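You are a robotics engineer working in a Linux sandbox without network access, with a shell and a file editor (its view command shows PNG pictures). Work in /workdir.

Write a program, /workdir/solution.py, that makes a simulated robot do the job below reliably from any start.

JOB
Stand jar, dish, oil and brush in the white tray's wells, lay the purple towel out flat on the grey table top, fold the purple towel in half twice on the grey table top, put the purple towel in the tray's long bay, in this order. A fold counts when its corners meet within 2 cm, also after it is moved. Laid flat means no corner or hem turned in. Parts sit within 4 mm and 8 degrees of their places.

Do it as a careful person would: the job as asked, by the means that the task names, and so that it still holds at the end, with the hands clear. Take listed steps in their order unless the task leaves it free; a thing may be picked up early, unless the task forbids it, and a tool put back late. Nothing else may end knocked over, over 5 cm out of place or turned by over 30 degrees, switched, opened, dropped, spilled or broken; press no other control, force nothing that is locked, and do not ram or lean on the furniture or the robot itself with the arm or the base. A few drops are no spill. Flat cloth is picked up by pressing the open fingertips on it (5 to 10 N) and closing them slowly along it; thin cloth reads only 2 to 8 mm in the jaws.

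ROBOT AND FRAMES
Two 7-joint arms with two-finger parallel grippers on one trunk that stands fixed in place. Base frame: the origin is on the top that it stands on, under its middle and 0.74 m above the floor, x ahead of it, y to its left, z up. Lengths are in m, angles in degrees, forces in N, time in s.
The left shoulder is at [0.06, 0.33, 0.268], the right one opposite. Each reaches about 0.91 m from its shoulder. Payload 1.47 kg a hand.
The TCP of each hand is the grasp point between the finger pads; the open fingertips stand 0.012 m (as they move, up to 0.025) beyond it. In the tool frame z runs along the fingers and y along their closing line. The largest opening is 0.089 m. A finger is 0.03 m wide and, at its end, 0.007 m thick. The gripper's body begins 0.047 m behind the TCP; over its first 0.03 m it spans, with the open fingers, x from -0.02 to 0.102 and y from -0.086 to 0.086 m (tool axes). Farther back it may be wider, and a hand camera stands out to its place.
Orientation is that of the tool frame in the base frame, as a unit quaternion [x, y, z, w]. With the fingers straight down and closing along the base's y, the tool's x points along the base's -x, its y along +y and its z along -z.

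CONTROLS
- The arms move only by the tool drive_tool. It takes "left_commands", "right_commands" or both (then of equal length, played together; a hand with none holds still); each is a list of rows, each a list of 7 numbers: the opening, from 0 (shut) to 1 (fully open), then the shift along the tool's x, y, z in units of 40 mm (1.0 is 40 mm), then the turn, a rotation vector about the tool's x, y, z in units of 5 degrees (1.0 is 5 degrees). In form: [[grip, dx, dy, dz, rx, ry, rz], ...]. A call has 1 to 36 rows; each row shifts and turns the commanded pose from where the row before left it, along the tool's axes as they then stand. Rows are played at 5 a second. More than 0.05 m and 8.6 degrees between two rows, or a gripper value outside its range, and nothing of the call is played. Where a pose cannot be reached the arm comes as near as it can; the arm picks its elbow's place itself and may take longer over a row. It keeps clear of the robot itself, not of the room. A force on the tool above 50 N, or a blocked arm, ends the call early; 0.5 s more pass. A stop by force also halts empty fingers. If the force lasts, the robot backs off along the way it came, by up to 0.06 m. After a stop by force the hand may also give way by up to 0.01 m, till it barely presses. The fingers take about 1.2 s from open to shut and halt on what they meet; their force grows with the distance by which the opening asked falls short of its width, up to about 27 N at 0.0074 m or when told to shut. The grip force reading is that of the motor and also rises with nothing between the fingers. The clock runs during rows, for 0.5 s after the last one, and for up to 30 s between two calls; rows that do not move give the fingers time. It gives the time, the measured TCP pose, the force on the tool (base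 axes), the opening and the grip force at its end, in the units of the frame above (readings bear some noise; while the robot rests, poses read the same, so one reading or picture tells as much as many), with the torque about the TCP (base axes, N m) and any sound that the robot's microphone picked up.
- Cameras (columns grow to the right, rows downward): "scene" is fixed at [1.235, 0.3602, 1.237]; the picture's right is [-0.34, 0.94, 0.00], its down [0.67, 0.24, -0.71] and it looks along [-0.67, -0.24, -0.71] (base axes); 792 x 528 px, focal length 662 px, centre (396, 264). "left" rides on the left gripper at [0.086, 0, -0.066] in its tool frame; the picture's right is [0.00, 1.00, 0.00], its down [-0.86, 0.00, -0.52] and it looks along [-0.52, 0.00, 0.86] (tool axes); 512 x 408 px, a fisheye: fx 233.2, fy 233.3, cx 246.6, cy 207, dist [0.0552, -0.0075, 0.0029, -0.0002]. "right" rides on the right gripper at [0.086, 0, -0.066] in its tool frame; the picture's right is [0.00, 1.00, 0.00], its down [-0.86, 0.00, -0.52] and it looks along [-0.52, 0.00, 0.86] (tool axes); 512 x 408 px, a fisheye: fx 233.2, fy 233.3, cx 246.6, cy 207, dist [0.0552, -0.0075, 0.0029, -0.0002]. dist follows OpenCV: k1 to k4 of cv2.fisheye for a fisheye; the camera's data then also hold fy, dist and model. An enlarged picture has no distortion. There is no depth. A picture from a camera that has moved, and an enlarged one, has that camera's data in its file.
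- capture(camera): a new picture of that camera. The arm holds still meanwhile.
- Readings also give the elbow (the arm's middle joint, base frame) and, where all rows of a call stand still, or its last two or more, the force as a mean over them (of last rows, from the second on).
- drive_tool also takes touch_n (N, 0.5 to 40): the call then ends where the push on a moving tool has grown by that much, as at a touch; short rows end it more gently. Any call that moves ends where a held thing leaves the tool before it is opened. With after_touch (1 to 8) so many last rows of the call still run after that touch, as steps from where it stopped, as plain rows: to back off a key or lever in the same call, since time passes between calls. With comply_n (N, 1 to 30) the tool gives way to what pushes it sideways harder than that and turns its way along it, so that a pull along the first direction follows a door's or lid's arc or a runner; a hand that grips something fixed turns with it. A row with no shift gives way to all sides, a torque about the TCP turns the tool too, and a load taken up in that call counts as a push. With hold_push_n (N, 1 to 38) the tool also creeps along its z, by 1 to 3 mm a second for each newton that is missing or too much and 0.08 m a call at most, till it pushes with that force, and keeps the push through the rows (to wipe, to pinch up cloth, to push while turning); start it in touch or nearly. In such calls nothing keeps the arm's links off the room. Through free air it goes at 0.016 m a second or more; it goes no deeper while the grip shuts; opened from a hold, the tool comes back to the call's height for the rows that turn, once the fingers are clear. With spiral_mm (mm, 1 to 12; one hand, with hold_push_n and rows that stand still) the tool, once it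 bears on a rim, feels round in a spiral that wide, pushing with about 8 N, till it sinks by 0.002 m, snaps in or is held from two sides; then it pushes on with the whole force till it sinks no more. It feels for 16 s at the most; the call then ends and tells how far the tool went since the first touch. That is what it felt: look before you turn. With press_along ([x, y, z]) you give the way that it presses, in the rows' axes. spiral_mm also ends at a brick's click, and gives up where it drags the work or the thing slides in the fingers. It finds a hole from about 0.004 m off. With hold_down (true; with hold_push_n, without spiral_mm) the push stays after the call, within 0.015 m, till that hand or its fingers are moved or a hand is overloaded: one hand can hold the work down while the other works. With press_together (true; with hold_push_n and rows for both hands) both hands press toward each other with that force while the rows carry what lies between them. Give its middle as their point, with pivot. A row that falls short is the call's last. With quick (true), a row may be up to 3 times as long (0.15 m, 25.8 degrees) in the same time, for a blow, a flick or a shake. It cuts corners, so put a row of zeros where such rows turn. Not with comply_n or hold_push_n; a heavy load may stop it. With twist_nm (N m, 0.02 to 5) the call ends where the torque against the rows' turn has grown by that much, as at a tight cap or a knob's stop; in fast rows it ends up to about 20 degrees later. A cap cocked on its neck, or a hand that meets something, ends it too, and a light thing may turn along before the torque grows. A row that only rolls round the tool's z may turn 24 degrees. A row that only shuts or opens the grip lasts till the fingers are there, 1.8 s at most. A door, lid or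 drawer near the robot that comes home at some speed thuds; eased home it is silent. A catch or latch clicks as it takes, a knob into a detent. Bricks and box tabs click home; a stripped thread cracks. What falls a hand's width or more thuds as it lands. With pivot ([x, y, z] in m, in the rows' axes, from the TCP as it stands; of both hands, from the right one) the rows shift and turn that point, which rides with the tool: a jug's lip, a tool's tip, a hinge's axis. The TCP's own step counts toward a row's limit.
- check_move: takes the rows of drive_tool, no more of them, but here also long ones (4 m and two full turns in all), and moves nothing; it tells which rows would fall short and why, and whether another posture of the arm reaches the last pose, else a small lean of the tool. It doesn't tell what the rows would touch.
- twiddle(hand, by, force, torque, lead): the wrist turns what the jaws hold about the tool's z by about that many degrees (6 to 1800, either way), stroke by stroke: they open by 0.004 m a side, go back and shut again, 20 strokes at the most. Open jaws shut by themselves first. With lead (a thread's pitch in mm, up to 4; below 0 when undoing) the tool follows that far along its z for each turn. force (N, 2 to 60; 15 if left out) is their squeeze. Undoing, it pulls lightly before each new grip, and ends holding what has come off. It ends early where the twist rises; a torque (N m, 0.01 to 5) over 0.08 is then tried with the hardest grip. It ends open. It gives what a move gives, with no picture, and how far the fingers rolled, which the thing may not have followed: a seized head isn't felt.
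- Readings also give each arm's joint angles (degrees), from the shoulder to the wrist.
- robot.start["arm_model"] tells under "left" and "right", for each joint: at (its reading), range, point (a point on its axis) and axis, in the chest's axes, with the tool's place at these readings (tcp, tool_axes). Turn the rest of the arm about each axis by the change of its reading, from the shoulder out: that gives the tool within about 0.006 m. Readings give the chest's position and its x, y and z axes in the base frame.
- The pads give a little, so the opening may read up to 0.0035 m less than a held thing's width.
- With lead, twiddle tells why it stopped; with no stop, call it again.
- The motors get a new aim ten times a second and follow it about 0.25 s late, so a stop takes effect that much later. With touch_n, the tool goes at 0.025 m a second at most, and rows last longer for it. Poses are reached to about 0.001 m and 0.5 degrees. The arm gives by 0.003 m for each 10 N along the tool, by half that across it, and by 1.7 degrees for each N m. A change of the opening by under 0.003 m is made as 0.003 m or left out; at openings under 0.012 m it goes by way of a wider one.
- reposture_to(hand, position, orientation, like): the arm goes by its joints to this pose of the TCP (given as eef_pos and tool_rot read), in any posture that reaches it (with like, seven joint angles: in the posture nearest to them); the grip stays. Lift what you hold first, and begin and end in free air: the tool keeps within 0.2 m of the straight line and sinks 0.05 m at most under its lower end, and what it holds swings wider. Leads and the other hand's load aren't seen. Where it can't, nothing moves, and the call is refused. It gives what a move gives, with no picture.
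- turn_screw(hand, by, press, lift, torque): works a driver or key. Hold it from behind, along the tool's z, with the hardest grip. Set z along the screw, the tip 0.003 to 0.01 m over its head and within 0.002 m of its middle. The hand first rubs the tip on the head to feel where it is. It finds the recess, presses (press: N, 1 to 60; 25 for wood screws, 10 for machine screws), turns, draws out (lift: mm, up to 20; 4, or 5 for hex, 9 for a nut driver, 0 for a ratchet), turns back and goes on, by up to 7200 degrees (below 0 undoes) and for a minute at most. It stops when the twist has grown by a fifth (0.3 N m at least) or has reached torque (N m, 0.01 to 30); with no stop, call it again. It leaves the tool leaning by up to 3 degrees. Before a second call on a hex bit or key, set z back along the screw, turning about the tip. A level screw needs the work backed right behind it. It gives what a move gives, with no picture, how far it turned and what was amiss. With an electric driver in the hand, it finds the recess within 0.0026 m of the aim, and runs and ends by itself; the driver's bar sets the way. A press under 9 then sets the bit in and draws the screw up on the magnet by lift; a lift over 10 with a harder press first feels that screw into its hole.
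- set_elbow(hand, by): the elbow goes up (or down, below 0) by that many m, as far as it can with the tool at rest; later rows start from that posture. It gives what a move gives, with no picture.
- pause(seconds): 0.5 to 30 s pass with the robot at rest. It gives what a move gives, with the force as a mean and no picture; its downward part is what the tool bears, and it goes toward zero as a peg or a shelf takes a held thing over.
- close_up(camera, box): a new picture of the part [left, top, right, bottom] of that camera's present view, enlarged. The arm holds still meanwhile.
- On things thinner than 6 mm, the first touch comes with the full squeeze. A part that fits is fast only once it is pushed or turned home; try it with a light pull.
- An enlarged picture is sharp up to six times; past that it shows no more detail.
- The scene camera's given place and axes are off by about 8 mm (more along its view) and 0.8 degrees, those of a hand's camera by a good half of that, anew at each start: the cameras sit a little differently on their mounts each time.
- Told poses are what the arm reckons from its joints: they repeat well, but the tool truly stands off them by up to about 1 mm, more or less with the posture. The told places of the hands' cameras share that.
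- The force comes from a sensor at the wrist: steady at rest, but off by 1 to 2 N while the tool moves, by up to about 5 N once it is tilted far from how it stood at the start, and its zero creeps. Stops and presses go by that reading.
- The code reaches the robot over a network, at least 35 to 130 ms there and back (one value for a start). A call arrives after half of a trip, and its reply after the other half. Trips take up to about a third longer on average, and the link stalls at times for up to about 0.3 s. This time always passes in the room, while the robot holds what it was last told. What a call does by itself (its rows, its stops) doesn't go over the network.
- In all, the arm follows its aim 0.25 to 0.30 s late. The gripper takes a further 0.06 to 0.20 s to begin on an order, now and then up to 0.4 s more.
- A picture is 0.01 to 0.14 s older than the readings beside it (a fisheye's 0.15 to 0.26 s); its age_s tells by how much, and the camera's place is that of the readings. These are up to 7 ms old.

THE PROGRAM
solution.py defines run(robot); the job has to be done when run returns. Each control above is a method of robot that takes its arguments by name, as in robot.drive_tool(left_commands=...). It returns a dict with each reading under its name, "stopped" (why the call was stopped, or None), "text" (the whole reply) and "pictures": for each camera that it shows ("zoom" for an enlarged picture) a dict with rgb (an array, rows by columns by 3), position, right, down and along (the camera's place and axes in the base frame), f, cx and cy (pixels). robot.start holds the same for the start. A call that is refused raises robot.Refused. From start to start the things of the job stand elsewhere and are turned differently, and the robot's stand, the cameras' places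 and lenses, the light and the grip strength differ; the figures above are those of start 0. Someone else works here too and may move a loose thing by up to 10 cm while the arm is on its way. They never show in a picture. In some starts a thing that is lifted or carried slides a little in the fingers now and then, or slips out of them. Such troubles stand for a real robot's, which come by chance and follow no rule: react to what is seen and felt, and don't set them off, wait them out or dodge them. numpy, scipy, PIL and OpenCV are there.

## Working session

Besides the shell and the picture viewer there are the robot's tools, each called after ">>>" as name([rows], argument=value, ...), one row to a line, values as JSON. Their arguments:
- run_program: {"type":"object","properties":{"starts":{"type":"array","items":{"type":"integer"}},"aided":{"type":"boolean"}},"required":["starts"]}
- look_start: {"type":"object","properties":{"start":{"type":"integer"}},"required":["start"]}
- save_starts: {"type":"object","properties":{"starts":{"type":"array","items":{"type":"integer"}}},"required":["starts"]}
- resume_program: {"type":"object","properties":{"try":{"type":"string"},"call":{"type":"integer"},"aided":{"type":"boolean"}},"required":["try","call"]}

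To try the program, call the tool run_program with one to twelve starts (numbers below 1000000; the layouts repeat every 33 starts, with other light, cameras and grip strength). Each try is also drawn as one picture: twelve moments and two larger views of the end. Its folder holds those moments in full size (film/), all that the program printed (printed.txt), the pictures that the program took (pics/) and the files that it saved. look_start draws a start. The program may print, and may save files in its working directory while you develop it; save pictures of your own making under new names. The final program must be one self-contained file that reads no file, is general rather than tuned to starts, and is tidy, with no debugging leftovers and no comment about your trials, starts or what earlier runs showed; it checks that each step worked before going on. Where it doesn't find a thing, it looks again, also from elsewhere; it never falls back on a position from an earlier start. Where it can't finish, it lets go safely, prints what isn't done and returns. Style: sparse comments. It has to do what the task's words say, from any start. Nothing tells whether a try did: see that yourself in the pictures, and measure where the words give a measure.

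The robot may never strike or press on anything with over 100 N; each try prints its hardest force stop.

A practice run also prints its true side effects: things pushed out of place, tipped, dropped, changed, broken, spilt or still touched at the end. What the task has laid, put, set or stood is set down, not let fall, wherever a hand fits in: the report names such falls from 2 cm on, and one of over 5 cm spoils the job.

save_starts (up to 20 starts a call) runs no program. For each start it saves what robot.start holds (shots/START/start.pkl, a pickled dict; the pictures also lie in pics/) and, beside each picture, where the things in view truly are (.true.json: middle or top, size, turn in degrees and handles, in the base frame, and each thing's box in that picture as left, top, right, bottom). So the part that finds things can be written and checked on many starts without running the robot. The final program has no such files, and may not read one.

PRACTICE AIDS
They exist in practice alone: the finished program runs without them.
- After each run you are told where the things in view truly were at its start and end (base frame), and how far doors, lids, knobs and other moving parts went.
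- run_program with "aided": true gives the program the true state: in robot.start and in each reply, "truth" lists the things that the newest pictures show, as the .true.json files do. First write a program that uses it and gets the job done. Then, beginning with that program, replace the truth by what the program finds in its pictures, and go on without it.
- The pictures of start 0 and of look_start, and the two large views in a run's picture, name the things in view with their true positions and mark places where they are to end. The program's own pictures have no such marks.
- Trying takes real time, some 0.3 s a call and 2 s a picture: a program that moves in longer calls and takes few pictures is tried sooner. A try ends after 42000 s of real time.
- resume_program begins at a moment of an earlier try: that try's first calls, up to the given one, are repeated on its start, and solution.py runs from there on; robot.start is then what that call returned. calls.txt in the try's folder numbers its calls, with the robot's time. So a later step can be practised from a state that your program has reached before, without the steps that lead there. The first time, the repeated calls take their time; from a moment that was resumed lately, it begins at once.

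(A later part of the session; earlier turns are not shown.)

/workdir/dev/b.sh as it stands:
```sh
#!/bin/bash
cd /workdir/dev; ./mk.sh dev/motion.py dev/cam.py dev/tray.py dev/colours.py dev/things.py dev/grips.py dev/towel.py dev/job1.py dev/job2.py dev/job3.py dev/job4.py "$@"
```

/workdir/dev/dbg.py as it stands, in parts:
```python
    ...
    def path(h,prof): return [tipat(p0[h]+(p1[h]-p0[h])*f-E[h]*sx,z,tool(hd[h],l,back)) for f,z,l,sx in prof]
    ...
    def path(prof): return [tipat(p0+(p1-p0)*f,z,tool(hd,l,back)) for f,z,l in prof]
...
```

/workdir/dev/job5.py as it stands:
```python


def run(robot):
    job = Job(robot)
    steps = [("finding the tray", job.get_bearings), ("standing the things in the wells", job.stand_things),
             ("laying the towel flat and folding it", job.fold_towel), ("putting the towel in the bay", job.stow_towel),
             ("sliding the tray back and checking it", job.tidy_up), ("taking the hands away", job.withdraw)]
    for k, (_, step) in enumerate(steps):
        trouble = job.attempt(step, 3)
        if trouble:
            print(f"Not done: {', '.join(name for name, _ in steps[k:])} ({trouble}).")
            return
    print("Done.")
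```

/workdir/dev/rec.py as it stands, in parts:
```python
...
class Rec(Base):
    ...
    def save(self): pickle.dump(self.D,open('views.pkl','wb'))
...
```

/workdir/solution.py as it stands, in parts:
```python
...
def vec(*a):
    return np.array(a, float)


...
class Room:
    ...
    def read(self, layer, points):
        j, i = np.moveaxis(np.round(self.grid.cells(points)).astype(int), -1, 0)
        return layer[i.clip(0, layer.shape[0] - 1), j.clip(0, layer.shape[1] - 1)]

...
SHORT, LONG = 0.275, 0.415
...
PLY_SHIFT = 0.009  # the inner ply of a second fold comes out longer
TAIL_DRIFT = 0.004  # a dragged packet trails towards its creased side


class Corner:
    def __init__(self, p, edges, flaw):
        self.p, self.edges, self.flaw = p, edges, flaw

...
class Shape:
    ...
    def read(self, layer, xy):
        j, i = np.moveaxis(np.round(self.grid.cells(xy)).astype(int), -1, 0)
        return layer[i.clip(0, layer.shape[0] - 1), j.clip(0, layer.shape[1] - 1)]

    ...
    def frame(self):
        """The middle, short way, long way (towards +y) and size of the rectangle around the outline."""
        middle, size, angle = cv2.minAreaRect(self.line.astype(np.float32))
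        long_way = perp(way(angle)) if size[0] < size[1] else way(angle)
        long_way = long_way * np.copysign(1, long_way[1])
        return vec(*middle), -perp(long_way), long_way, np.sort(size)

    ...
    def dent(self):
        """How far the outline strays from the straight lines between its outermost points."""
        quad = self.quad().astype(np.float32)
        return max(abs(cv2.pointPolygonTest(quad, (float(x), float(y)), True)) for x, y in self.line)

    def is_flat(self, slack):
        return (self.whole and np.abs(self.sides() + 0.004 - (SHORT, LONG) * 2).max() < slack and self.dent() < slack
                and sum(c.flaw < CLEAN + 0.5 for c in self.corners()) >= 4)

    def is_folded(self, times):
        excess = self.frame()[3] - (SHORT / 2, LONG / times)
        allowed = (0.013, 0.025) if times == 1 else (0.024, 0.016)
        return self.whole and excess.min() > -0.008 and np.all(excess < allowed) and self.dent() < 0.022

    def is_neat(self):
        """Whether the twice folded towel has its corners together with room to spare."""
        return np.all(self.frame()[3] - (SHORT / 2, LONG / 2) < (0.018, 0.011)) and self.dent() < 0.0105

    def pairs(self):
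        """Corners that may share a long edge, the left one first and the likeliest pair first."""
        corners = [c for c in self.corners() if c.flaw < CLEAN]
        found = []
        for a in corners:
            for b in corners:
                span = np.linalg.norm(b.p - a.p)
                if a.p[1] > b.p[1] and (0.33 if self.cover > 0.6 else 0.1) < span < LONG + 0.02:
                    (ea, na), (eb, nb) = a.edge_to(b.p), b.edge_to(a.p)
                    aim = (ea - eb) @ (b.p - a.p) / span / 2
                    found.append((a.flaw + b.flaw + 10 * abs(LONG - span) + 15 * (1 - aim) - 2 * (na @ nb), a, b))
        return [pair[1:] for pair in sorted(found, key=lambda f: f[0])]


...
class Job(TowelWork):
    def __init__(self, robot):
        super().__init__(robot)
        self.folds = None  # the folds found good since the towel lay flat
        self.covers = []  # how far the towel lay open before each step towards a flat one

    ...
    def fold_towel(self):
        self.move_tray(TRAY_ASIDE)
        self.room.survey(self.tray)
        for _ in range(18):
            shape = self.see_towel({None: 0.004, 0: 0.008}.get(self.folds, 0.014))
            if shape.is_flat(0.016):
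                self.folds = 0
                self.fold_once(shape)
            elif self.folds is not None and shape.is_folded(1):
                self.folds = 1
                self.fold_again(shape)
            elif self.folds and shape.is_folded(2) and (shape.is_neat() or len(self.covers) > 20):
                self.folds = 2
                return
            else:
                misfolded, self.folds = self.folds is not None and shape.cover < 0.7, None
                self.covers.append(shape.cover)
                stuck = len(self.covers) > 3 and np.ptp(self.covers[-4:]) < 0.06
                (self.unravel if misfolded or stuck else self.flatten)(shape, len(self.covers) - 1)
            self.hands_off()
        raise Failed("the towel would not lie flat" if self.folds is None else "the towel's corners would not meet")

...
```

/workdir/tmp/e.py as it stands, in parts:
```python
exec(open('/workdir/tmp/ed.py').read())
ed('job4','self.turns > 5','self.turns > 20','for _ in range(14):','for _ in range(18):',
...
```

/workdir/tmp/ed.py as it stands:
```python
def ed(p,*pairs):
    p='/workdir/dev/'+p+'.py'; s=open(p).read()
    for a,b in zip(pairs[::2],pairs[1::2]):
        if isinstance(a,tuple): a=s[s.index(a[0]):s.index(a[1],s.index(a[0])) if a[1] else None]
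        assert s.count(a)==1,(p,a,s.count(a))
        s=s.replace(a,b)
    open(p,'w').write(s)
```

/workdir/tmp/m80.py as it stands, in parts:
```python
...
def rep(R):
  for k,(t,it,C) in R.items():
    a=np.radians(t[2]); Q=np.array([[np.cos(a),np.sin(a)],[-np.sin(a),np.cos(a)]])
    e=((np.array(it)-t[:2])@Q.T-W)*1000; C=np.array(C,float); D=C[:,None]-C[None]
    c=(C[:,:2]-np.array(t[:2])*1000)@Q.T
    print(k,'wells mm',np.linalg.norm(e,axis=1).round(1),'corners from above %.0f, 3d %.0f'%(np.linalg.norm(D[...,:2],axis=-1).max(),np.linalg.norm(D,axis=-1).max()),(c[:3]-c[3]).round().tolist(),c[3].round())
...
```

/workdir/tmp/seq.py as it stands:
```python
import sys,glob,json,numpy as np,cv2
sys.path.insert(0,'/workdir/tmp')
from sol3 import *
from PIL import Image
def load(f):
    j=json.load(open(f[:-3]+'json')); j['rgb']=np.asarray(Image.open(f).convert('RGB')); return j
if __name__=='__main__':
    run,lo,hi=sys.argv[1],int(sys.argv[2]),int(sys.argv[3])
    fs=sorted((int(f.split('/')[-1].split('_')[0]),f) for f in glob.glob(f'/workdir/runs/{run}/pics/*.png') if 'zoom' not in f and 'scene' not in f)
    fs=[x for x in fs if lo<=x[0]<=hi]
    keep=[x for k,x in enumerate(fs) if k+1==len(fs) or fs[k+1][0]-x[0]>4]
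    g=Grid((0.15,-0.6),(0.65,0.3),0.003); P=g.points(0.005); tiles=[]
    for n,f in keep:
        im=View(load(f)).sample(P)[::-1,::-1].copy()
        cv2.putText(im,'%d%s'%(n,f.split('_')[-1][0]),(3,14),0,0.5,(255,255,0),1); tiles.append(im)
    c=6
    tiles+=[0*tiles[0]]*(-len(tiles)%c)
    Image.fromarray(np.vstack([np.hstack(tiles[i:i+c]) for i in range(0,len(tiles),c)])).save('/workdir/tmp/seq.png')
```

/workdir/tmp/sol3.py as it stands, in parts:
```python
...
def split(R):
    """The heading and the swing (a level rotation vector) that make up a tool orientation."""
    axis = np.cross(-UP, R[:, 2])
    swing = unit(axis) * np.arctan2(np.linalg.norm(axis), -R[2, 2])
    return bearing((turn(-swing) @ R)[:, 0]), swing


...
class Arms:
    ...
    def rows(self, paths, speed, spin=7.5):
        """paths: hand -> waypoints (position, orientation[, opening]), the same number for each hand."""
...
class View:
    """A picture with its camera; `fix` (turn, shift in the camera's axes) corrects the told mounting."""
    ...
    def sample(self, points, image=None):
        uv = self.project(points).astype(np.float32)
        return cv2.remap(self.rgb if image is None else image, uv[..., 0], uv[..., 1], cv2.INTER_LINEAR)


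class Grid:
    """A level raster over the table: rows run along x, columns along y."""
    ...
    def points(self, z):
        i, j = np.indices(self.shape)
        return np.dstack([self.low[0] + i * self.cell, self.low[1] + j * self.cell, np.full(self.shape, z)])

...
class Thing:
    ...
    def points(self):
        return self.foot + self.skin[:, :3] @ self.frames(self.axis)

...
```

```bash
cd /workdir && python3 - <<'E'
exec(open('/workdir/tmp/ed.py').read())
ed('towel',('    def is_folded(self, times):','    def pairs(self):'),'''    def is_folded(self, times, limits=FOLDED):
        excess = vec(*(self.frame()[3] - (SHORT / 2, LONG / times)), self.dent())
        return self.whole and excess.min() > -0.008 and np.all(excess < limits[times])

''','''trails towards its creased side
''','''trails towards its creased side

# How much too wide, too long and dented the outline may be after each fold; in a neat one the corners meet.
FOLDED = {1: (0.013, 0.025, 0.022), 2: (0.024, 0.016, 0.022)}
NEAT = {1: (0.011, 0.025, 0.013), 2: (0.018, 0.011, 0.0105)}
''')
ed('job4','''            if shape.is_flat(0.016):
''','''            limits = NEAT if len(self.covers) <= 20 else FOLDED
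            if shape.is_flat(0.016):
''','shape.is_folded(1):','shape.is_folded(1, limits):',
'''shape.is_folded(2) and (shape.is_neat() or len(self.covers) > 20):
                self.folds = 2
''','''shape.is_folded(2, limits):
                self.folds, self.neat = 2, shape.is_folded(2, NEAT)
''','''        self.covers = []''','''        self.neat = False
        self.covers = []''')
ed('job5','''    print("Done.")''','''    print("Done." if job.neat else "Done, except that the towel's corners may not meet within 2 cm.")''')
E
dev/b.sh dev/job5.py; cp solution.py dev/final_v5.py; grep -n "is_neat" solution.py; sed -n '/^class Job/,/def in_bay/p' solution.py; python3 -c "import solution"; rm -rf __pycache__
```

```text
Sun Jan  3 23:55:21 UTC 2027
class Job(TowelWork):
    def __init__(self, robot):
        super().__init__(robot)
        self.folds = None  # the folds found good since the towel lay flat
        self.neat = False
        self.covers = []  # how far the towel lay open before each step towards a flat one

    def get_bearings(self):
        self.find_tray()
        for hand in HANDS:
            if not self.fix[hand].any():
                self.calibrate(hand)

    def stand_things(self):
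        self.move_tray(TRAY_TO_FILL)
        self.fill_wells()

    def fold_towel(self):
        self.move_tray(TRAY_ASIDE)
        self.room.survey(self.tray)
        for _ in range(18):
            shape = self.see_towel({None: 0.004, 0: 0.008}.get(self.folds, 0.014))
            limits = NEAT if len(self.covers) <= 20 else FOLDED
            if shape.is_flat(0.016):
                self.folds = 0
                self.fold_once(shape)
            elif self.folds is not None and shape.is_folded(1, limits):
                self.folds = 1
                self.fold_again(shape)
            elif self.folds and shape.is_folded(2, limits):
                self.folds, self.neat = 2, shape.is_folded(2, NEAT)
                return
            else:
                misfolded, self.folds = self.folds is not None and shape.cover < 0.7, None
                self.covers.append(shape.cover)
                stuck = len(self.covers) > 3 and np.ptp(self.covers[-4:]) < 0.06
                (self.unravel if misfolded or stuck else self.flatten)(shape, len(self.covers) - 1)
            self.hands_off()
        raise Failed("the towel would not lie flat" if self.folds is None else "the towel's corners would not meet")

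    def in_bay(self, shape):
```

>>> run_program(starts=[2033,2035,2036,2038,2039,2041,2042,2043,2044,2060,2073,2106])

```text
start 2033: the program ran to its end; ended at 1053 s after 590 calls; force stops 0; side effects: none; picture: runs/083_start2033/film.png
truly, at the start (base frame, m): manicure tray middle [0.399, 0.369, 0.009], turned -176.0 degrees; hand cream jar middle [0.32, -0.243, 0.024], turned -9.0 degrees; dappen dish middle [0.213, -0.476, 0.019], turned 121.0 degrees; cuticle oil bottle middle [0.286, -0.333, 0.044], turned 114.0 degrees; dust brush middle [0.181, -0.337, 0.012], turned -92.0 degrees; purple towel middle [0.476, -0.339, 0.022], its own corners [[0.389, -0.272, 0.027], [0.599, -0.291, 0.004], [0.487, -0.451, 0.003], [0.466, -0.263, 0.007]], 27% lying open; grey table top top [0.225, -0.05, 0.0], turned 90.0 degrees; tray's long bay top [0.397, 0.405, 0.004], turned -176.0 degrees; care board middle [0.263, -0.345, 0.003], turned 87.0 degrees
truly, at the end (base frame, m): manicure tray middle [0.399, 0.369, 0.009], turned -177.0 degrees; hand cream jar middle [0.471, 0.238, 0.023], turned -160.0 degrees; dappen dish middle [0.415, 0.235, 0.019], turned -35.0 degrees; cuticle oil bottle middle [0.372, 0.234, 0.042], turned -34.0 degrees; dust brush middle [0.33, 0.229, 0.042], turned 49.0 degrees; purple towel middle [0.393, 0.408, 0.016], its own corners [[0.448, 0.509, 0.027], [0.448, 0.515, 0.02], [0.444, 0.519, 0.013], [0.446, 0.513, 0.007]], 27% lying open; grey table top top [0.225, -0.05, 0.0], turned 90.0 degrees; tray's long bay top [0.397, 0.405, 0.004], turned -177.0 degrees; care board middle [0.263, -0.345, 0.003], turned 87.0 degrees
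Done.

start 2035: the program ran to its end; ended at 926 s after 530 calls; force stops 0; side effects: none; picture: runs/083_start2035/film.png
truly, at the start (base frame, m): manicure tray middle [0.338, 0.302, 0.009], turned 4.0 degrees; hand cream jar middle [0.259, -0.338, 0.025], turned 126.0 degrees; dappen dish middle [0.214, -0.422, 0.018], turned -176.0 degrees; cuticle oil bottle middle [0.377, -0.452, 0.015], turned 94.0 degrees; dust brush middle [0.267, -0.475, 0.044], turned 0.0 degrees; purple towel middle [0.479, -0.397, 0.022], its own corners [[0.394, -0.327, 0.027], [0.603, -0.355, 0.004], [0.485, -0.51, 0.003], [0.471, -0.321, 0.007]], 27% lying open; grey table top top [0.225, -0.05, 0.0], turned 90.0 degrees; tray's long bay top [0.34, 0.266, 0.004], turned 4.0 degrees
truly, at the end (base frame, m): manicure tray middle [0.338, 0.303, 0.009], turned 4.0 degrees; hand cream jar middle [0.265, 0.433, 0.023], turned 120.0 degrees; dappen dish middle [0.321, 0.437, 0.019], turned -172.0 degrees; cuticle oil bottle middle [0.366, 0.44, 0.042], turned 83.0 degrees; dust brush middle [0.406, 0.443, 0.042], turned -4.0 degrees; purple towel middle [0.336, 0.268, 0.016], its own corners [[0.277, 0.17, 0.026], [0.274, 0.163, 0.02], [0.281, 0.159, 0.013], [0.284, 0.163, 0.007]], 27% lying open; grey table top top [0.225, -0.05, 0.0], turned 90.0 degrees; tray's long bay top [0.341, 0.267, 0.004], turned 4.0 degrees; care board middle [0.278, -0.353, 0.003], turned 84.0 degrees
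Done.

start 2036: the program ran to its end; ended at 1269 s after 707 calls; force stops 0; side effects: none; picture: runs/083_start2036/film.png
truly, at the start (base frame, m): manicure tray middle [0.336, 0.333, 0.009], turned -133.0 degrees; hand cream jar middle [0.214, -0.5, 0.024], turned 14.0 degrees; dappen dish middle [0.262, -0.411, 0.021], turned 94.0 degrees; cuticle oil bottle middle [0.354, -0.372, 0.014], turned 106.0 degrees; dust brush middle [0.314, -0.533, 0.013], turned -176.0 degrees; purple towel middle [0.467, -0.36, 0.022], its own corners [[0.369, -0.312, 0.028], [0.578, -0.29, 0.004], [0.5, -0.469, 0.003], [0.442, -0.289, 0.006]], 27% lying open; grey table top top [0.225, -0.05, 0.0], turned 90.0 degrees; tray's long bay top [0.31, 0.358, 0.004], turned -133.0 degrees
truly, at the end (base frame, m): manicure tray middle [0.338, 0.332, 0.009], turned -133.0 degrees; hand cream jar middle [0.481, 0.288, 0.023], turned -100.0 degrees; dappen dish middle [0.443, 0.247, 0.019], turned -23.0 degrees; cuticle oil bottle middle [0.412, 0.217, 0.042], turned 2.0 degrees; dust brush middle [0.386, 0.185, 0.042], turned 61.0 degrees; purple towel middle [0.31, 0.358, 0.016], its own corners [[0.28, 0.468, 0.026], [0.269, 0.47, 0.022], [0.269, 0.472, 0.013], [0.272, 0.469, 0.007]], 28% lying open; grey table top top [0.225, -0.05, 0.0], turned 90.0 degrees; tray's long bay top [0.312, 0.357, 0.004], turned -133.0 degrees; care board middle [0.259, -0.372, 0.003], turned 94.0 degrees
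Done.

start 2038: the program ran to its end; ended at 998 s after 553 calls; force stops 0; side effects: none; picture: runs/083_start2038/film.png
truly, at the start (base frame, m): manicure tray middle [0.417, 0.28, 0.009], turned 171.0 degrees; hand cream jar middle [0.251, -0.285, 0.025], turned 9.0 degrees; dappen dish middle [0.299, -0.411, 0.021], turned 173.0 degrees; cuticle oil bottle middle [0.3, -0.36, 0.044], turned 114.0 degrees; dust brush middle [0.238, -0.44, 0.044], turned 107.0 degrees; purple towel middle [0.478, -0.41, 0.022], its own corners [[0.393, -0.341, 0.027], [0.603, -0.366, 0.004], [0.486, -0.523, 0.003], [0.47, -0.335, 0.007]], 27% lying open; grey table top top [0.225, -0.05, 0.0], turned 90.0 degrees; tray's long bay top [0.422, 0.315, 0.004], turned 171.0 degrees; care board middle [0.273, -0.373, 0.003], turned 90.0 degrees
truly, at the end (base frame, m): manicure tray middle [0.416, 0.279, 0.009], turned 171.0 degrees; hand cream jar middle [0.458, 0.136, 0.023], turned -178.0 degrees; dappen dish middle [0.403, 0.146, 0.019], turned 8.0 degrees; cuticle oil bottle middle [0.359, 0.153, 0.042], turned -76.0 degrees; dust brush middle [0.32, 0.159, 0.042], turned -84.0 degrees; purple towel middle [0.422, 0.317, 0.016], its own corners [[0.499, 0.407, 0.026], [0.497, 0.413, 0.02], [0.493, 0.413, 0.013], [0.495, 0.405, 0.007]], 27% lying open; grey table top top [0.225, -0.05, 0.0], turned 90.0 degrees; tray's long bay top [0.422, 0.315, 0.004], turned 171.0 degrees; care board middle [0.273, -0.373, 0.003], turned 90.0 degrees
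Done.

start 2039: the program ran to its end; ended at 1057 s after 562 calls; force stops 0; side effects: none; picture: runs/083_start2039/film.png
truly, at the start (base frame, m): manicure tray middle [0.39, 0.304, 0.009], turned 139.0 degrees; hand cream jar middle [0.25, -0.253, 0.025], turned -79.0 degrees; dappen dish middle [0.293, -0.378, 0.021], turned 63.0 degrees; cuticle oil bottle middle [0.226, -0.328, 0.044], turned -93.0 degrees; dust brush middle [0.232, -0.462, 0.044], turned 169.0 degrees; purple towel middle [0.482, -0.296, 0.022], its own corners [[0.407, -0.216, 0.027], [0.611, -0.269, 0.004], [0.474, -0.409, 0.003], [0.484, -0.22, 0.007]], 27% lying open; grey table top top [0.225, -0.05, 0.0], turned 90.0 degrees; tray's long bay top [0.413, 0.331, 0.004], turned 139.0 degrees
truly, at the end (base frame, m): manicure tray middle [0.393, 0.305, 0.009], turned 140.0 degrees; hand cream jar middle [0.357, 0.161, 0.023], turned 65.0 degrees; dappen dish middle [0.313, 0.196, 0.019], turned -175.0 degrees; cuticle oil bottle middle [0.277, 0.225, 0.042], turned 65.0 degrees; dust brush middle [0.247, 0.25, 0.042], turned -58.0 degrees; purple towel middle [0.417, 0.336, 0.016], its own corners [[0.528, 0.38, 0.028], [0.531, 0.382, 0.021], [0.527, 0.382, 0.013], [0.524, 0.373, 0.007]], 27% lying open; grey table top top [0.225, -0.05, 0.0], turned 90.0 degrees; tray's long bay top [0.416, 0.332, 0.004], turned 140.0 degrees; care board middle [0.254, -0.372, 0.003], turned 90.0 degrees
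Done.

start 2041: the program ran to its end; ended at 1094 s after 605 calls; force stops 0; side effects: none; picture: runs/083_start2041/film.png
truly, at the start (base frame, m): manicure tray middle [0.364, 0.306, 0.009], turned -146.0 degrees; hand cream jar middle [0.307, -0.238, 0.025], turned 30.0 degrees; dappen dish middle [0.311, -0.386, 0.021], turned 95.0 degrees; cuticle oil bottle middle [0.225, -0.389, 0.044], turned -40.0 degrees; dust brush middle [0.181, -0.283, 0.012], turned 81.0 degrees; purple towel middle [0.461, -0.34, 0.022], its own corners [[0.39, -0.256, 0.027], [0.591, -0.321, 0.004], [0.447, -0.452, 0.003], [0.467, -0.264, 0.007]], 27% lying open; grey table top top [0.225, -0.05, 0.0], turned 90.0 degrees; tray's long bay top [0.343, 0.335, 0.004], turned -146.0 degrees; care board middle [0.269, -0.357, 0.003], turned 90.0 degrees
truly, at the end (base frame, m): manicure tray middle [0.367, 0.304, 0.009], turned -146.0 degrees; hand cream jar middle [0.495, 0.228, 0.023], turned -94.0 degrees; dappen dish middle [0.449, 0.198, 0.019], turned -26.0 degrees; cuticle oil bottle middle [0.412, 0.175, 0.042], turned 169.0 degrees; dust brush middle [0.378, 0.148, 0.042], turned -133.0 degrees; purple towel middle [0.343, 0.336, 0.016], its own corners [[0.341, 0.45, 0.027], [0.335, 0.457, 0.018], [0.331, 0.456, 0.013], [0.333, 0.454, 0.007]], 28% lying open; grey table top top [0.225, -0.05, 0.0], turned 90.0 degrees; tray's long bay top [0.347, 0.334, 0.004], turned -146.0 degrees; care board middle [0.269, -0.357, 0.003], turned 90.0 degrees
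Done.

start 2042: the program ran to its end; ended at 1095 s after 608 calls; force stops 0; side effects: none; picture: runs/083_start2042/film.png
truly, at the start (base frame, m): manicure tray middle [0.337, 0.238, 0.009], turned -99.0 degrees; hand cream jar middle [0.225, -0.282, 0.025], turned -147.0 degrees; dappen dish middle [0.255, -0.377, 0.021], turned -158.0 degrees; cuticle oil bottle middle [0.37, -0.329, 0.014], turned -92.0 degrees; dust brush middle [0.175, -0.433, 0.012], turned 91.0 degrees; purple towel middle [0.472, -0.392, 0.021], its own corners [[0.384, -0.344, 0.009], [0.589, -0.333, 0.004], [0.493, -0.504, 0.003], [0.457, -0.321, 0.007]], 27% lying open; grey table top top [0.225, -0.05, 0.0], turned 90.0 degrees; tray's long bay top [0.302, 0.243, 0.004], turned -99.0 degrees
truly, at the end (base frame, m): manicure tray middle [0.34, 0.238, 0.009], turned -99.0 degrees; hand cream jar middle [0.482, 0.282, 0.023], turned 125.0 degrees; dappen dish middle [0.473, 0.227, 0.019], turned 125.0 degrees; cuticle oil bottle middle [0.467, 0.183, 0.042], turned 132.0 degrees; dust brush middle [0.461, 0.143, 0.042], turned -23.0 degrees; purple towel middle [0.317, 0.246, 0.016], its own corners [[0.236, 0.328, 0.028], [0.227, 0.328, 0.02], [0.229, 0.327, 0.013], [0.234, 0.328, 0.007]], 27% lying open; grey table top top [0.225, -0.05, 0.0], turned 90.0 degrees; tray's long bay top [0.304, 0.243, 0.004], turned -99.0 degrees; care board middle [0.26, -0.374, 0.003], turned 87.0 degrees
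Done.

start 2043: the program ran to its end; ended at 1049 s after 576 calls; force stops 0; side effects: none; picture: runs/083_start2043/film.png
truly, at the start (base frame, m): manicure tray middle [0.414, 0.279, 0.009], turned 159.0 degrees; hand cream jar middle [0.208, -0.308, 0.023], turned -163.0 degrees; dappen dish middle [0.316, -0.462, 0.02], turned 130.0 degrees; cuticle oil bottle middle [0.359, -0.35, 0.013], turned 83.0 degrees; dust brush middle [0.179, -0.484, 0.013], turned -63.0 degrees; purple towel middle [0.491, -0.334, 0.022], its own corners [[0.407, -0.263, 0.027], [0.616, -0.293, 0.004], [0.496, -0.447, 0.003], [0.484, -0.258, 0.007]], 27% lying open; grey table top top [0.225, -0.05, 0.0], turned 90.0 degrees; tray's long bay top [0.427, 0.312, 0.004], turned 159.0 degrees; care board middle [0.265, -0.37, 0.003], turned 90.0 degrees
truly, at the end (base frame, m): manicure tray middle [0.416, 0.278, 0.009], turned 159.0 degrees; hand cream jar middle [0.429, 0.13, 0.023], turned -38.0 degrees; dappen dish middle [0.376, 0.149, 0.019], turned -72.0 degrees; cuticle oil bottle middle [0.334, 0.165, 0.042], turned -163.0 degrees; dust brush middle [0.297, 0.179, 0.042], turned 75.0 degrees; purple towel middle [0.423, 0.318, 0.016], its own corners [[0.515, 0.391, 0.028], [0.509, 0.402, 0.021], [0.512, 0.4, 0.014], [0.515, 0.392, 0.007]], 27% lying open; grey table top top [0.225, -0.05, 0.0], turned 90.0 degrees; tray's long bay top [0.429, 0.312, 0.004], turned 159.0 degrees; care board middle [0.265, -0.37, 0.003], turned 90.0 degrees
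Done.

start 2044: the program ran to its end; ended at 1032 s after 575 calls; force stops 0; side effects: none; picture: runs/083_start2044/film.png
truly, at the start (base frame, m): manicure tray middle [0.383, 0.263, 0.009], turned -69.0 degrees; hand cream jar middle [0.23, -0.28, 0.025], turned -60.0 degrees; dappen dish middle [0.26, -0.37, 0.021], turned -102.0 degrees; cuticle oil bottle middle [0.364, -0.292, 0.025], turned 15.0 degrees; dust brush middle [0.365, -0.411, 0.016], turned 68.0 degrees; purple towel middle [0.448, -0.343, 0.021], its own corners [[0.374, -0.27, 0.023], [0.572, -0.307, 0.004], [0.447, -0.457, 0.003], [0.443, -0.268, 0.003]], 26% lying open; grey table top top [0.225, -0.05, 0.0], turned 90.0 degrees; tray's long bay top [0.349, 0.25, 0.004], turned -69.0 degrees; care board middle [0.267, -0.372, 0.003], turned 87.0 degrees
truly, at the end (base frame, m): manicure tray middle [0.385, 0.263, 0.009], turned -69.0 degrees; hand cream jar middle [0.486, 0.372, 0.023], turned -111.0 degrees; dappen dish middle [0.506, 0.32, 0.019], turned -163.0 degrees; cuticle oil bottle middle [0.521, 0.279, 0.042], turned -84.0 degrees; dust brush middle [0.538, 0.241, 0.042], turned -54.0 degrees; purple towel middle [0.354, 0.249, 0.016], its own corners [[0.239, 0.277, 0.024], [0.233, 0.267, 0.018], [0.233, 0.268, 0.012], [0.24, 0.265, 0.007]], 27% lying open; grey table top top [0.225, -0.05, 0.0], turned 90.0 degrees; tray's long bay top [0.351, 0.25, 0.004], turned -69.0 degrees; care board middle [0.267, -0.372, 0.003], turned 87.0 degrees
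Done.

start 2060: the program ran to its end; ended at 1003 s after 532 calls; force stops 0; side effects: none; picture: runs/083_start2060/film.png
truly, at the start (base frame, m): manicure tray middle [0.393, 0.223, 0.009], turned -100.0 degrees; hand cream jar middle [0.292, -0.235, 0.025], turned 140.0 degrees; dappen dish middle [0.24, -0.367, 0.021], turned 35.0 degrees; cuticle oil bottle middle [0.357, -0.312, 0.013], turned -75.0 degrees; dust brush middle [0.309, -0.501, 0.012], turned 8.0 degrees; purple towel middle [0.476, -0.396, 0.022], its own corners [[0.413, -0.305, 0.027], [0.607, -0.389, 0.004], [0.451, -0.506, 0.003], [0.489, -0.321, 0.007]], 27% lying open; grey table top top [0.225, -0.05, 0.0], turned 90.0 degrees; tray's long bay top [0.358, 0.23, 0.004], turned -100.0 degrees; care board middle [0.272, -0.342, 0.003], turned 102.0 degrees
truly, at the end (base frame, m): manicure tray middle [0.393, 0.223, 0.009], turned -100.0 degrees; hand cream jar middle [0.535, 0.266, 0.023], turned 68.0 degrees; dappen dish middle [0.526, 0.21, 0.019], turned -51.0 degrees; cuticle oil bottle middle [0.518, 0.166, 0.042], turned -133.0 degrees; dust brush middle [0.513, 0.126, 0.042], turned -120.0 degrees; purple towel middle [0.351, 0.228, 0.016], its own corners [[0.262, 0.303, 0.026], [0.254, 0.3, 0.02], [0.256, 0.302, 0.013], [0.263, 0.303, 0.007]], 27% lying open; grey table top top [0.225, -0.05, 0.0], turned 90.0 degrees; tray's long bay top [0.358, 0.229, 0.004], turned -100.0 degrees; care board middle [0.272, -0.342, 0.003], turned 102.0 degrees
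Done.

start 2073: the program ran to its end; ended at 1022 s after 532 calls; force stops 0; side effects: none; picture: runs/083_start2073/film.png
truly, at the start (base frame, m): manicure tray middle [0.314, 0.195, 0.009], turned -82.0 degrees; hand cream jar middle [0.247, -0.271, 0.025], turned 167.0 degrees; dappen dish middle [0.221, -0.358, 0.019], turned 116.0 degrees; cuticle oil bottle middle [0.307, -0.392, 0.044], turned -162.0 degrees; dust brush middle [0.304, -0.503, 0.038], turned 114.0 degrees; purple towel middle [0.44, -0.302, 0.022], its own corners [[0.355, -0.234, 0.027], [0.565, -0.258, 0.004], [0.448, -0.415, 0.003], [0.432, -0.227, 0.007]], 27% lying open; grey table top top [0.225, -0.05, 0.0], turned 90.0 degrees; tray's long bay top [0.278, 0.19, 0.004], turned -82.0 degrees
truly, at the end (base frame, m): manicure tray middle [0.316, 0.196, 0.009], turned -82.0 degrees; hand cream jar middle [0.441, 0.278, 0.023], turned 102.0 degrees; dappen dish middle [0.448, 0.222, 0.019], turned 50.0 degrees; cuticle oil bottle middle [0.452, 0.18, 0.042], turned 113.0 degrees; dust brush middle [0.458, 0.139, 0.042], turned 21.0 degrees; purple towel middle [0.283, 0.194, 0.016], its own corners [[0.181, 0.244, 0.025], [0.173, 0.24, 0.02], [0.171, 0.238, 0.013], [0.176, 0.241, 0.007]], 27% lying open; grey table top top [0.225, -0.05, 0.0], turned 90.0 degrees; tray's long bay top [0.28, 0.191, 0.004], turned -82.0 degrees; care board middle [0.277, -0.353, 0.003], turned 81.0 degrees
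Done.

start 2106: the program ran to its end; ended at 1010 s after 544 calls; force stops 0; side effects: none; picture: runs/083_start2106/film.png
truly, at the start (base frame, m): manicure tray middle [0.314, 0.195, 0.009], turned -82.0 degrees; hand cream jar middle [0.247, -0.271, 0.025], turned 167.0 degrees; dappen dish middle [0.221, -0.358, 0.019], turned 116.0 degrees; cuticle oil bottle middle [0.307, -0.392, 0.044], turned -162.0 degrees; dust brush middle [0.304, -0.503, 0.038], turned 114.0 degrees; purple towel middle [0.44, -0.302, 0.022], its own corners [[0.355, -0.234, 0.027], [0.565, -0.258, 0.004], [0.448, -0.415, 0.003], [0.432, -0.227, 0.007]], 27% lying open; grey table top top [0.225, -0.05, 0.0], turned 90.0 degrees; tray's long bay top [0.278, 0.19, 0.004], turned -82.0 degrees
truly, at the end (base frame, m): manicure tray middle [0.315, 0.194, 0.009], turned -82.0 degrees; hand cream jar middle [0.44, 0.277, 0.023], turned 110.0 degrees; dappen dish middle [0.447, 0.222, 0.019], turned 51.0 degrees; cuticle oil bottle middle [0.451, 0.178, 0.042], turned 113.0 degrees; dust brush middle [0.458, 0.137, 0.042], turned 25.0 degrees; purple towel middle [0.28, 0.191, 0.016], its own corners [[0.176, 0.241, 0.027], [0.17, 0.241, 0.022], [0.169, 0.235, 0.013], [0.171, 0.236, 0.007]], 28% lying open; grey table top top [0.225, -0.05, 0.0], turned 90.0 degrees; tray's long bay top [0.28, 0.189, 0.004], turned -82.0 degrees; care board middle [0.277, -0.353, 0.003], turned 81.0 degrees
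Done.
```

```bash
cd /workdir && cat > tmp/m83.py <<'E'
import sys; sys.path.insert(0,'/workdir/tmp')
from m80 import *
R3={
2033:([.399,.369,-177],[[.471,.238],[.415,.235],[.372,.234],[.33,.229]],[[448,509,27],[448,515,20],[444,519,13],[446,513,7]]),
2035:([.338,.303,4],[[.265,.433],[.321,.437],[.366,.44],[.406,.443]],[[277,170,26],[274,163,20],[281,159,13],[284,163,7]]),
2036:([.338,.332,-133],[[.481,.288],[.443,.247],[.412,.217],[.386,.185]],[[280,468,26],[269,470,22],[269,472,13],[272,469,7]]),
2038:([.416,.279,171],[[.458,.136],[.403,.146],[.359,.153],[.32,.159]],[[499,407,26],[497,413,20],[493,413,13],[495,405,7]]),
2039:([.393,.305,140],[[.357,.161],[.313,.196],[.277,.225],[.247,.25]],[[528,380,28],[531,382,21],[527,382,13],[524,373,7]]),
2041:([.367,.304,-146],[[.495,.228],[.449,.198],[.412,.175],[.378,.148]],[[341,450,27],[335,457,18],[331,456,13],[333,454,7]]),
2042:([.34,.238,-99],[[.482,.282],[.473,.227],[.467,.183],[.461,.143]],[[236,328,28],[227,328,20],[229,327,13],[234,328,7]]),
2043:([.416,.278,159],[[.429,.13],[.376,.149],[.334,.165],[.297,.179]],[[515,391,28],[509,402,21],[512,400,14],[515,392,7]]),
2044:([.385,.263,-69],[[.486,.372],[.506,.32],[.521,.279],[.538,.241]],[[239,277,24],[233,267,18],[233,268,12],[240,265,7]]),
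2060:([.393,.223,-100],[[.535,.266],[.526,.21],[.518,.166],[.513,.126]],[[262,303,26],[254,300,20],[256,302,13],[263,303,7]]),
2073:([.316,.196,-82],[[.441,.278],[.448,.222],[.452,.18],[.458,.139]],[[181,244,25],[173,240,20],[171,238,13],[176,241,7]]),
2106:([.315,.194,-82],[[.44,.277],[.447,.222],[.451,.178],[.458,.137]],[[176,241,27],[170,241,22],[169,235,13],[171,236,7]]),
}
rep(R3)
E
python3 tmp/m83.py | sed 's/ \[\[.*//'; cp solution.py tmp/sol3.py
cat > tmp/seq2.py <<'E'
import sys; sys.path.insert(0,'/workdir/tmp')
from seq import *
g=Grid((0.22,-0.5),(0.64,0.3),0.004); P=g.points(0.005); rows=[]
for run in sorted(glob.glob('/workdir/runs/083_*')):
    fs=sorted((int(f.split('/')[-1].split('_')[0]),f) for f in glob.glob(run+'/pics/*right.png'))
    fs=[x for x in fs if x[0]>200]
    keep=[x for k,x in enumerate(fs) if k+1==len(fs) or fs[k+1][0]-x[0]>4][:-1]
    tiles=[]
    for n,f in keep:
        im=View(load(f)).sample(P)[::-1,::-1].copy(); cv2.putText(im,'%s %d'%(run[-4:],n),(3,12),0,0.4,(255,255,0),1); tiles.append(im)
    rows.append(tiles)
c=max(map(len,rows)); print(c)
Image.fromarray(np.vstack([np.hstack(t+[0*t[0]]*(c-len(t))) for t in rows])).save('/workdir/tmp/seq.png')
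E
python3 tmp/seq2.py
```

```text
2033 wells mm [1.6 1.7 2.  3.2] corners from above 11, 3d 20
2035 wells mm [2.2 2.3 2.3 2.5] corners from above 12, 3d 21
2036 wells mm [1.6 1.8 2.4 2.7] corners from above 12, 3d 21
2038 wells mm [2.  1.1 0.7 0.5] corners from above 8, 3d 20
2039 wells mm [0.5 1.9 3.2 3. ] corners from above 11, 3d 22
2041 wells mm [2.1 0.8 1.5 3.3] corners from above 12, 3d 22
2042 wells mm [0.8 0.9 1.9 1.8] corners from above 9, 3d 21
2043 wells mm [0.5 1.8 1.9 2.1] corners from above 13, 3d 21
2044 wells mm [0.7 0.9 2.2 2.1] corners from above 12, 3d 21
2060 wells mm [2.1 1.3 1.6 2.4] corners from above 9, 3d 19
2073 wells mm [2.5 2.1 1.3 0.4] corners from above 12, 3d 19
2106 wells mm [2.3 1.7 1.3 0.8] corners from above 9, 3d 21
9
```

View /workdir/tmp/seq.png

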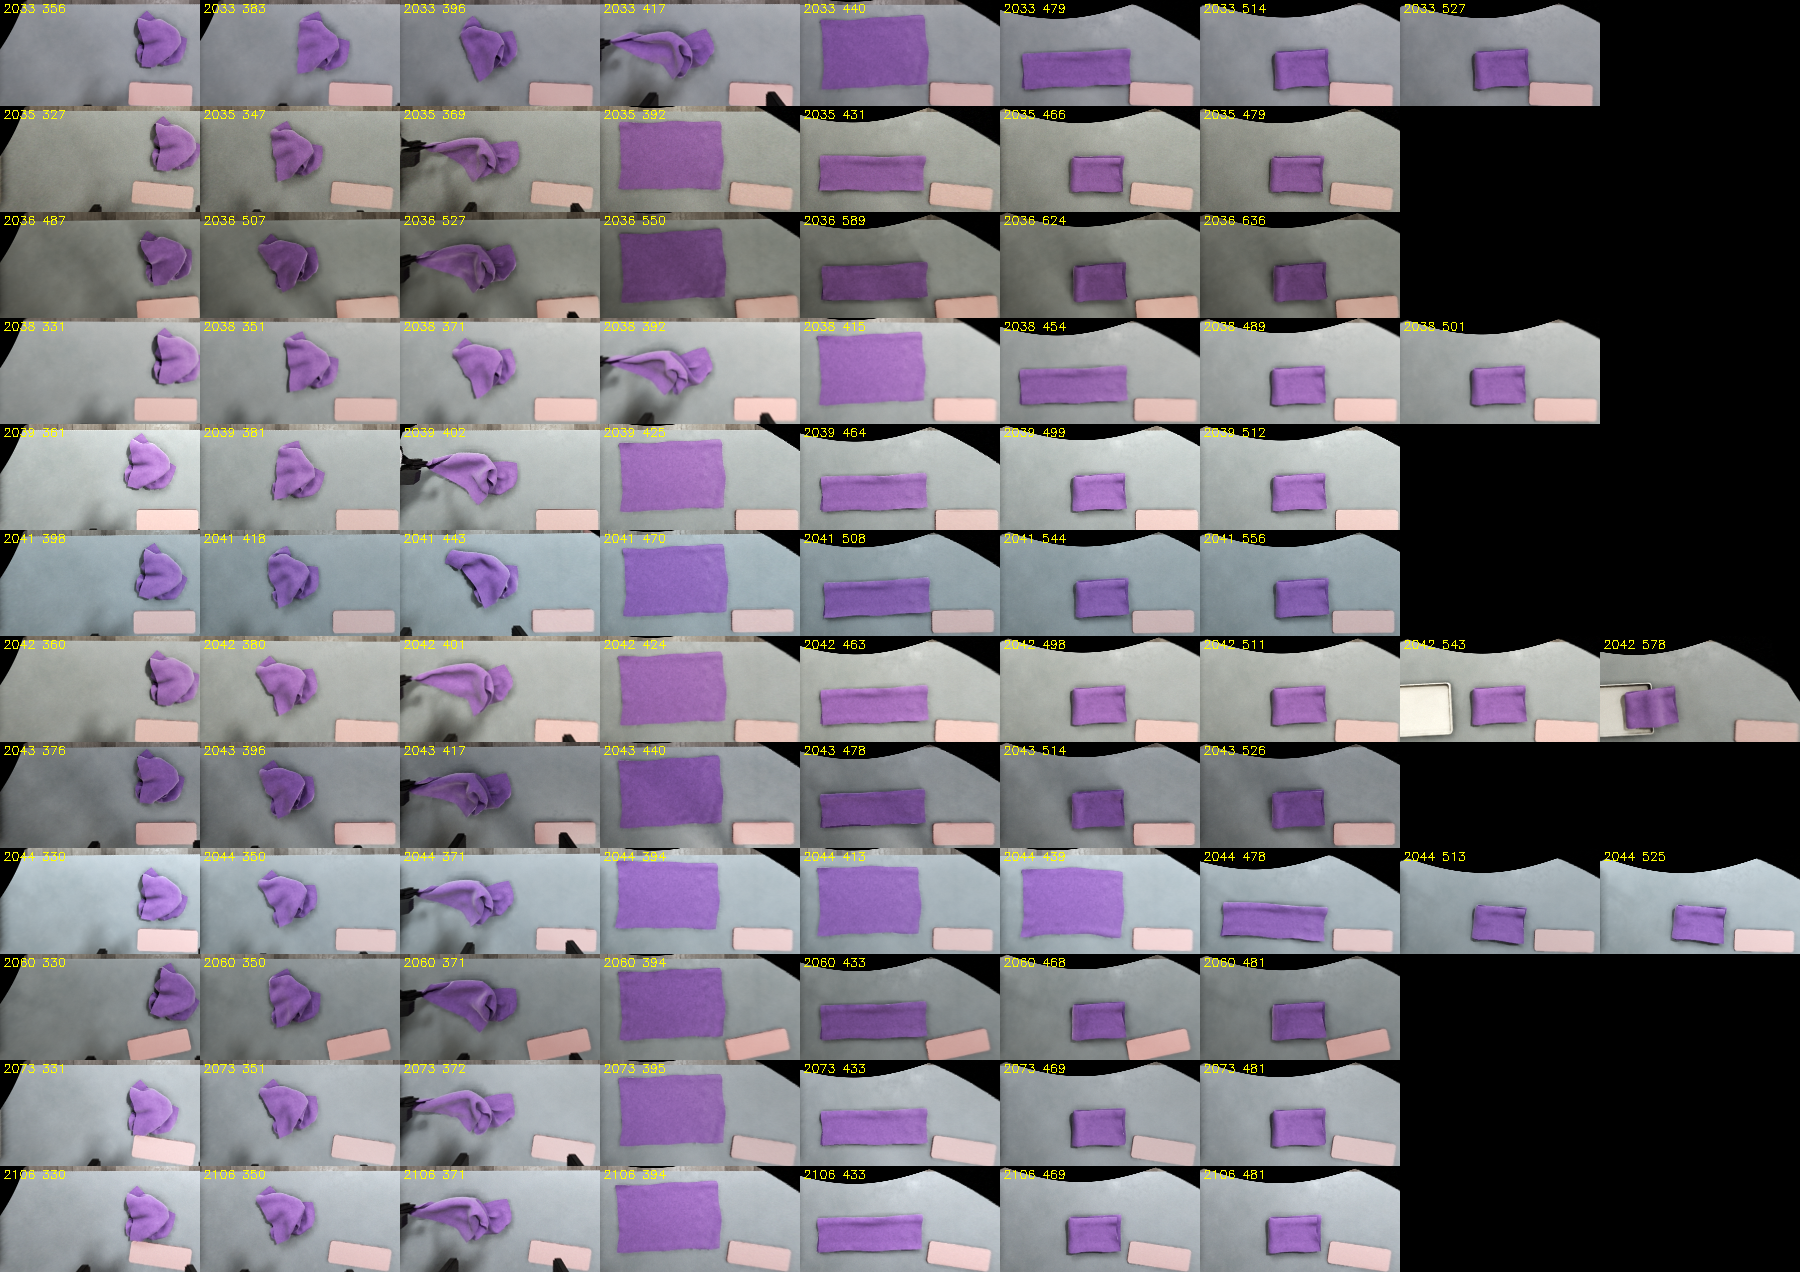

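```bash
cd /workdir && cmp solution.py dev/final_v5.py && echo same && python -m py_compile solution.py && wc -l solution.py && grep -nE "open\(|imwrite|np\.save|pickle|truth|\.json|^import|^from" solution.py; ls; ls -d */083* 2>/dev/null | head -20
```

```text
same
1877 solution.py
1:import numpy as np
2:import cv2
3:from scipy import ndimage
4:from scipy.optimize import least_squares
5:from scipy.spatial.transform import Rotation
__pycache__
dev
pics
runs
shots
solution.py
start0
tmp
runs/083_start2033
runs/083_start2035
runs/083_start2036
runs/083_start2038
runs/083_start2039
runs/083_start2041
runs/083_start2042
runs/083_start2043
runs/083_start2044
runs/083_start2060
runs/083_start2073
runs/083_start2106
```

```bash
cd /workdir && grep -n "#" solution.py | head -60; find . -maxdepth 3 -name "printed.txt" | grep 083 | head -20
```

```text
10:ELBOW_BACK = -0.115  # a screen stands right behind the table
18:# ---------------------------------------------------------------- geometry
72:# ---------------------------------------------------------------- arms
262:# ---------------------------------------------------------------- cameras
356:# ---------------------------------------------------------------- tray
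484:# ---------------------------------------------------------------- colours
486:# Shades of each material against the table's grey: log red/green, log blue/green, log brightness, their spreads.
531:# ---------------------------------------------------------------- the small things
536:# Outlines from the foot up: height, radius and the materials that may show on the way to that point.
553:SEE_THROUGH = ("dish",)  # the pictures do not tell its ends apart
564:        self.tried = []  # the grips taken on it so far
569:        self.upright_bonus = SURELY  # a squat thing looks much the same lying, so what is known of it counts too
691:# ---------------------------------------------------------------- grips
885:# ---------------------------------------------------------------- the towel
892:PLY_SHIFT = 0.009  # the inner ply of a second fold comes out longer
893:TAIL_DRIFT = 0.004  # a dragged packet trails towards its creased side
895:# How much too wide, too long and dented the outline may be after each fold; in a neat one the corners meet.
1006:    # how far in it pins, first and last opening, height of the cloth, greatest lean; a harder squeeze leaves a kink
1052:# ---------------------------------------------------------------- the job
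1058:TRAY_ROOM = (vec(0.32, 0.24), vec(0.48, 0.38))  # clear of the left arm's base and the table's edges
1195:OVER_BAY = 0.075  # takes a load in from the table's edge on its way to a well
1698:        # share of the way, height, lean, and how much the hands draw apart
1774:        self.folds = None  # the folds found good since the towel lay flat
1776:        self.covers = []  # how far the towel lay open before each step towards a flat one
1812:        spots = off_tray(self.tray, Shape(shape.views, TRAY_TOP + 0.012).line)  # the height of cloth that lay on the rim
./runs/083_start2044/printed.txt
./runs/083_start2035/printed.txt
./runs/083_start2043/printed.txt
./runs/083_start2038/printed.txt
./runs/083_start2106/printed.txt
./runs/083_start2060/printed.txt
./runs/083_start2039/printed.txt
./runs/083_start2036/printed.txt
./runs/083_start2041/printed.txt
./runs/083_start2042/printed.txt
./runs/083_start2033/printed.txt
./runs/083_start2073/printed.txt
```

```bash
cd /workdir && for d in runs/083_*; do echo "== $d  calls: $(wc -l < $d/calls.txt)"; cat $d/printed.txt | head -20; done; ls runs/083_start2036 runs/083_start2036/film; ls runs/083_start2036/pics | wc -l; head -5 runs/083_start2036/calls.txt | cut -c1-300
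```

```text
== runs/083_start2033  calls: 590
Done.
== runs/083_start2035  calls: 530
Done.
== runs/083_start2036  calls: 707
Done.
== runs/083_start2038  calls: 553
Done.
== runs/083_start2039  calls: 562
Done.
== runs/083_start2041  calls: 605
Done.
== runs/083_start2042  calls: 607
Done.
== runs/083_start2043  calls: 576
Done.
== runs/083_start2044  calls: 575
Done.
== runs/083_start2060  calls: 532
Done.
== runs/083_start2073  calls: 532
Done.
== runs/083_start2106  calls: 544
Done.
runs/083_start2036:
calls.txt
film
film.png
pics
printed.txt
solution.py

runs/083_start2036/film:
00_0s.png
01_40s.png
02_97s.png
03_146s.png
04_208s.png
05_294s.png
06_451s.png
07_628s.png
08_777s.png
09_909s.png
10_1122s.png
11_1269s.png
252
1 2.8 s reposture_to
2 6.6 s reposture_to
3 7.4 s drive_tool
4 7.6 s capture
5 14.5 s reposture_to
```

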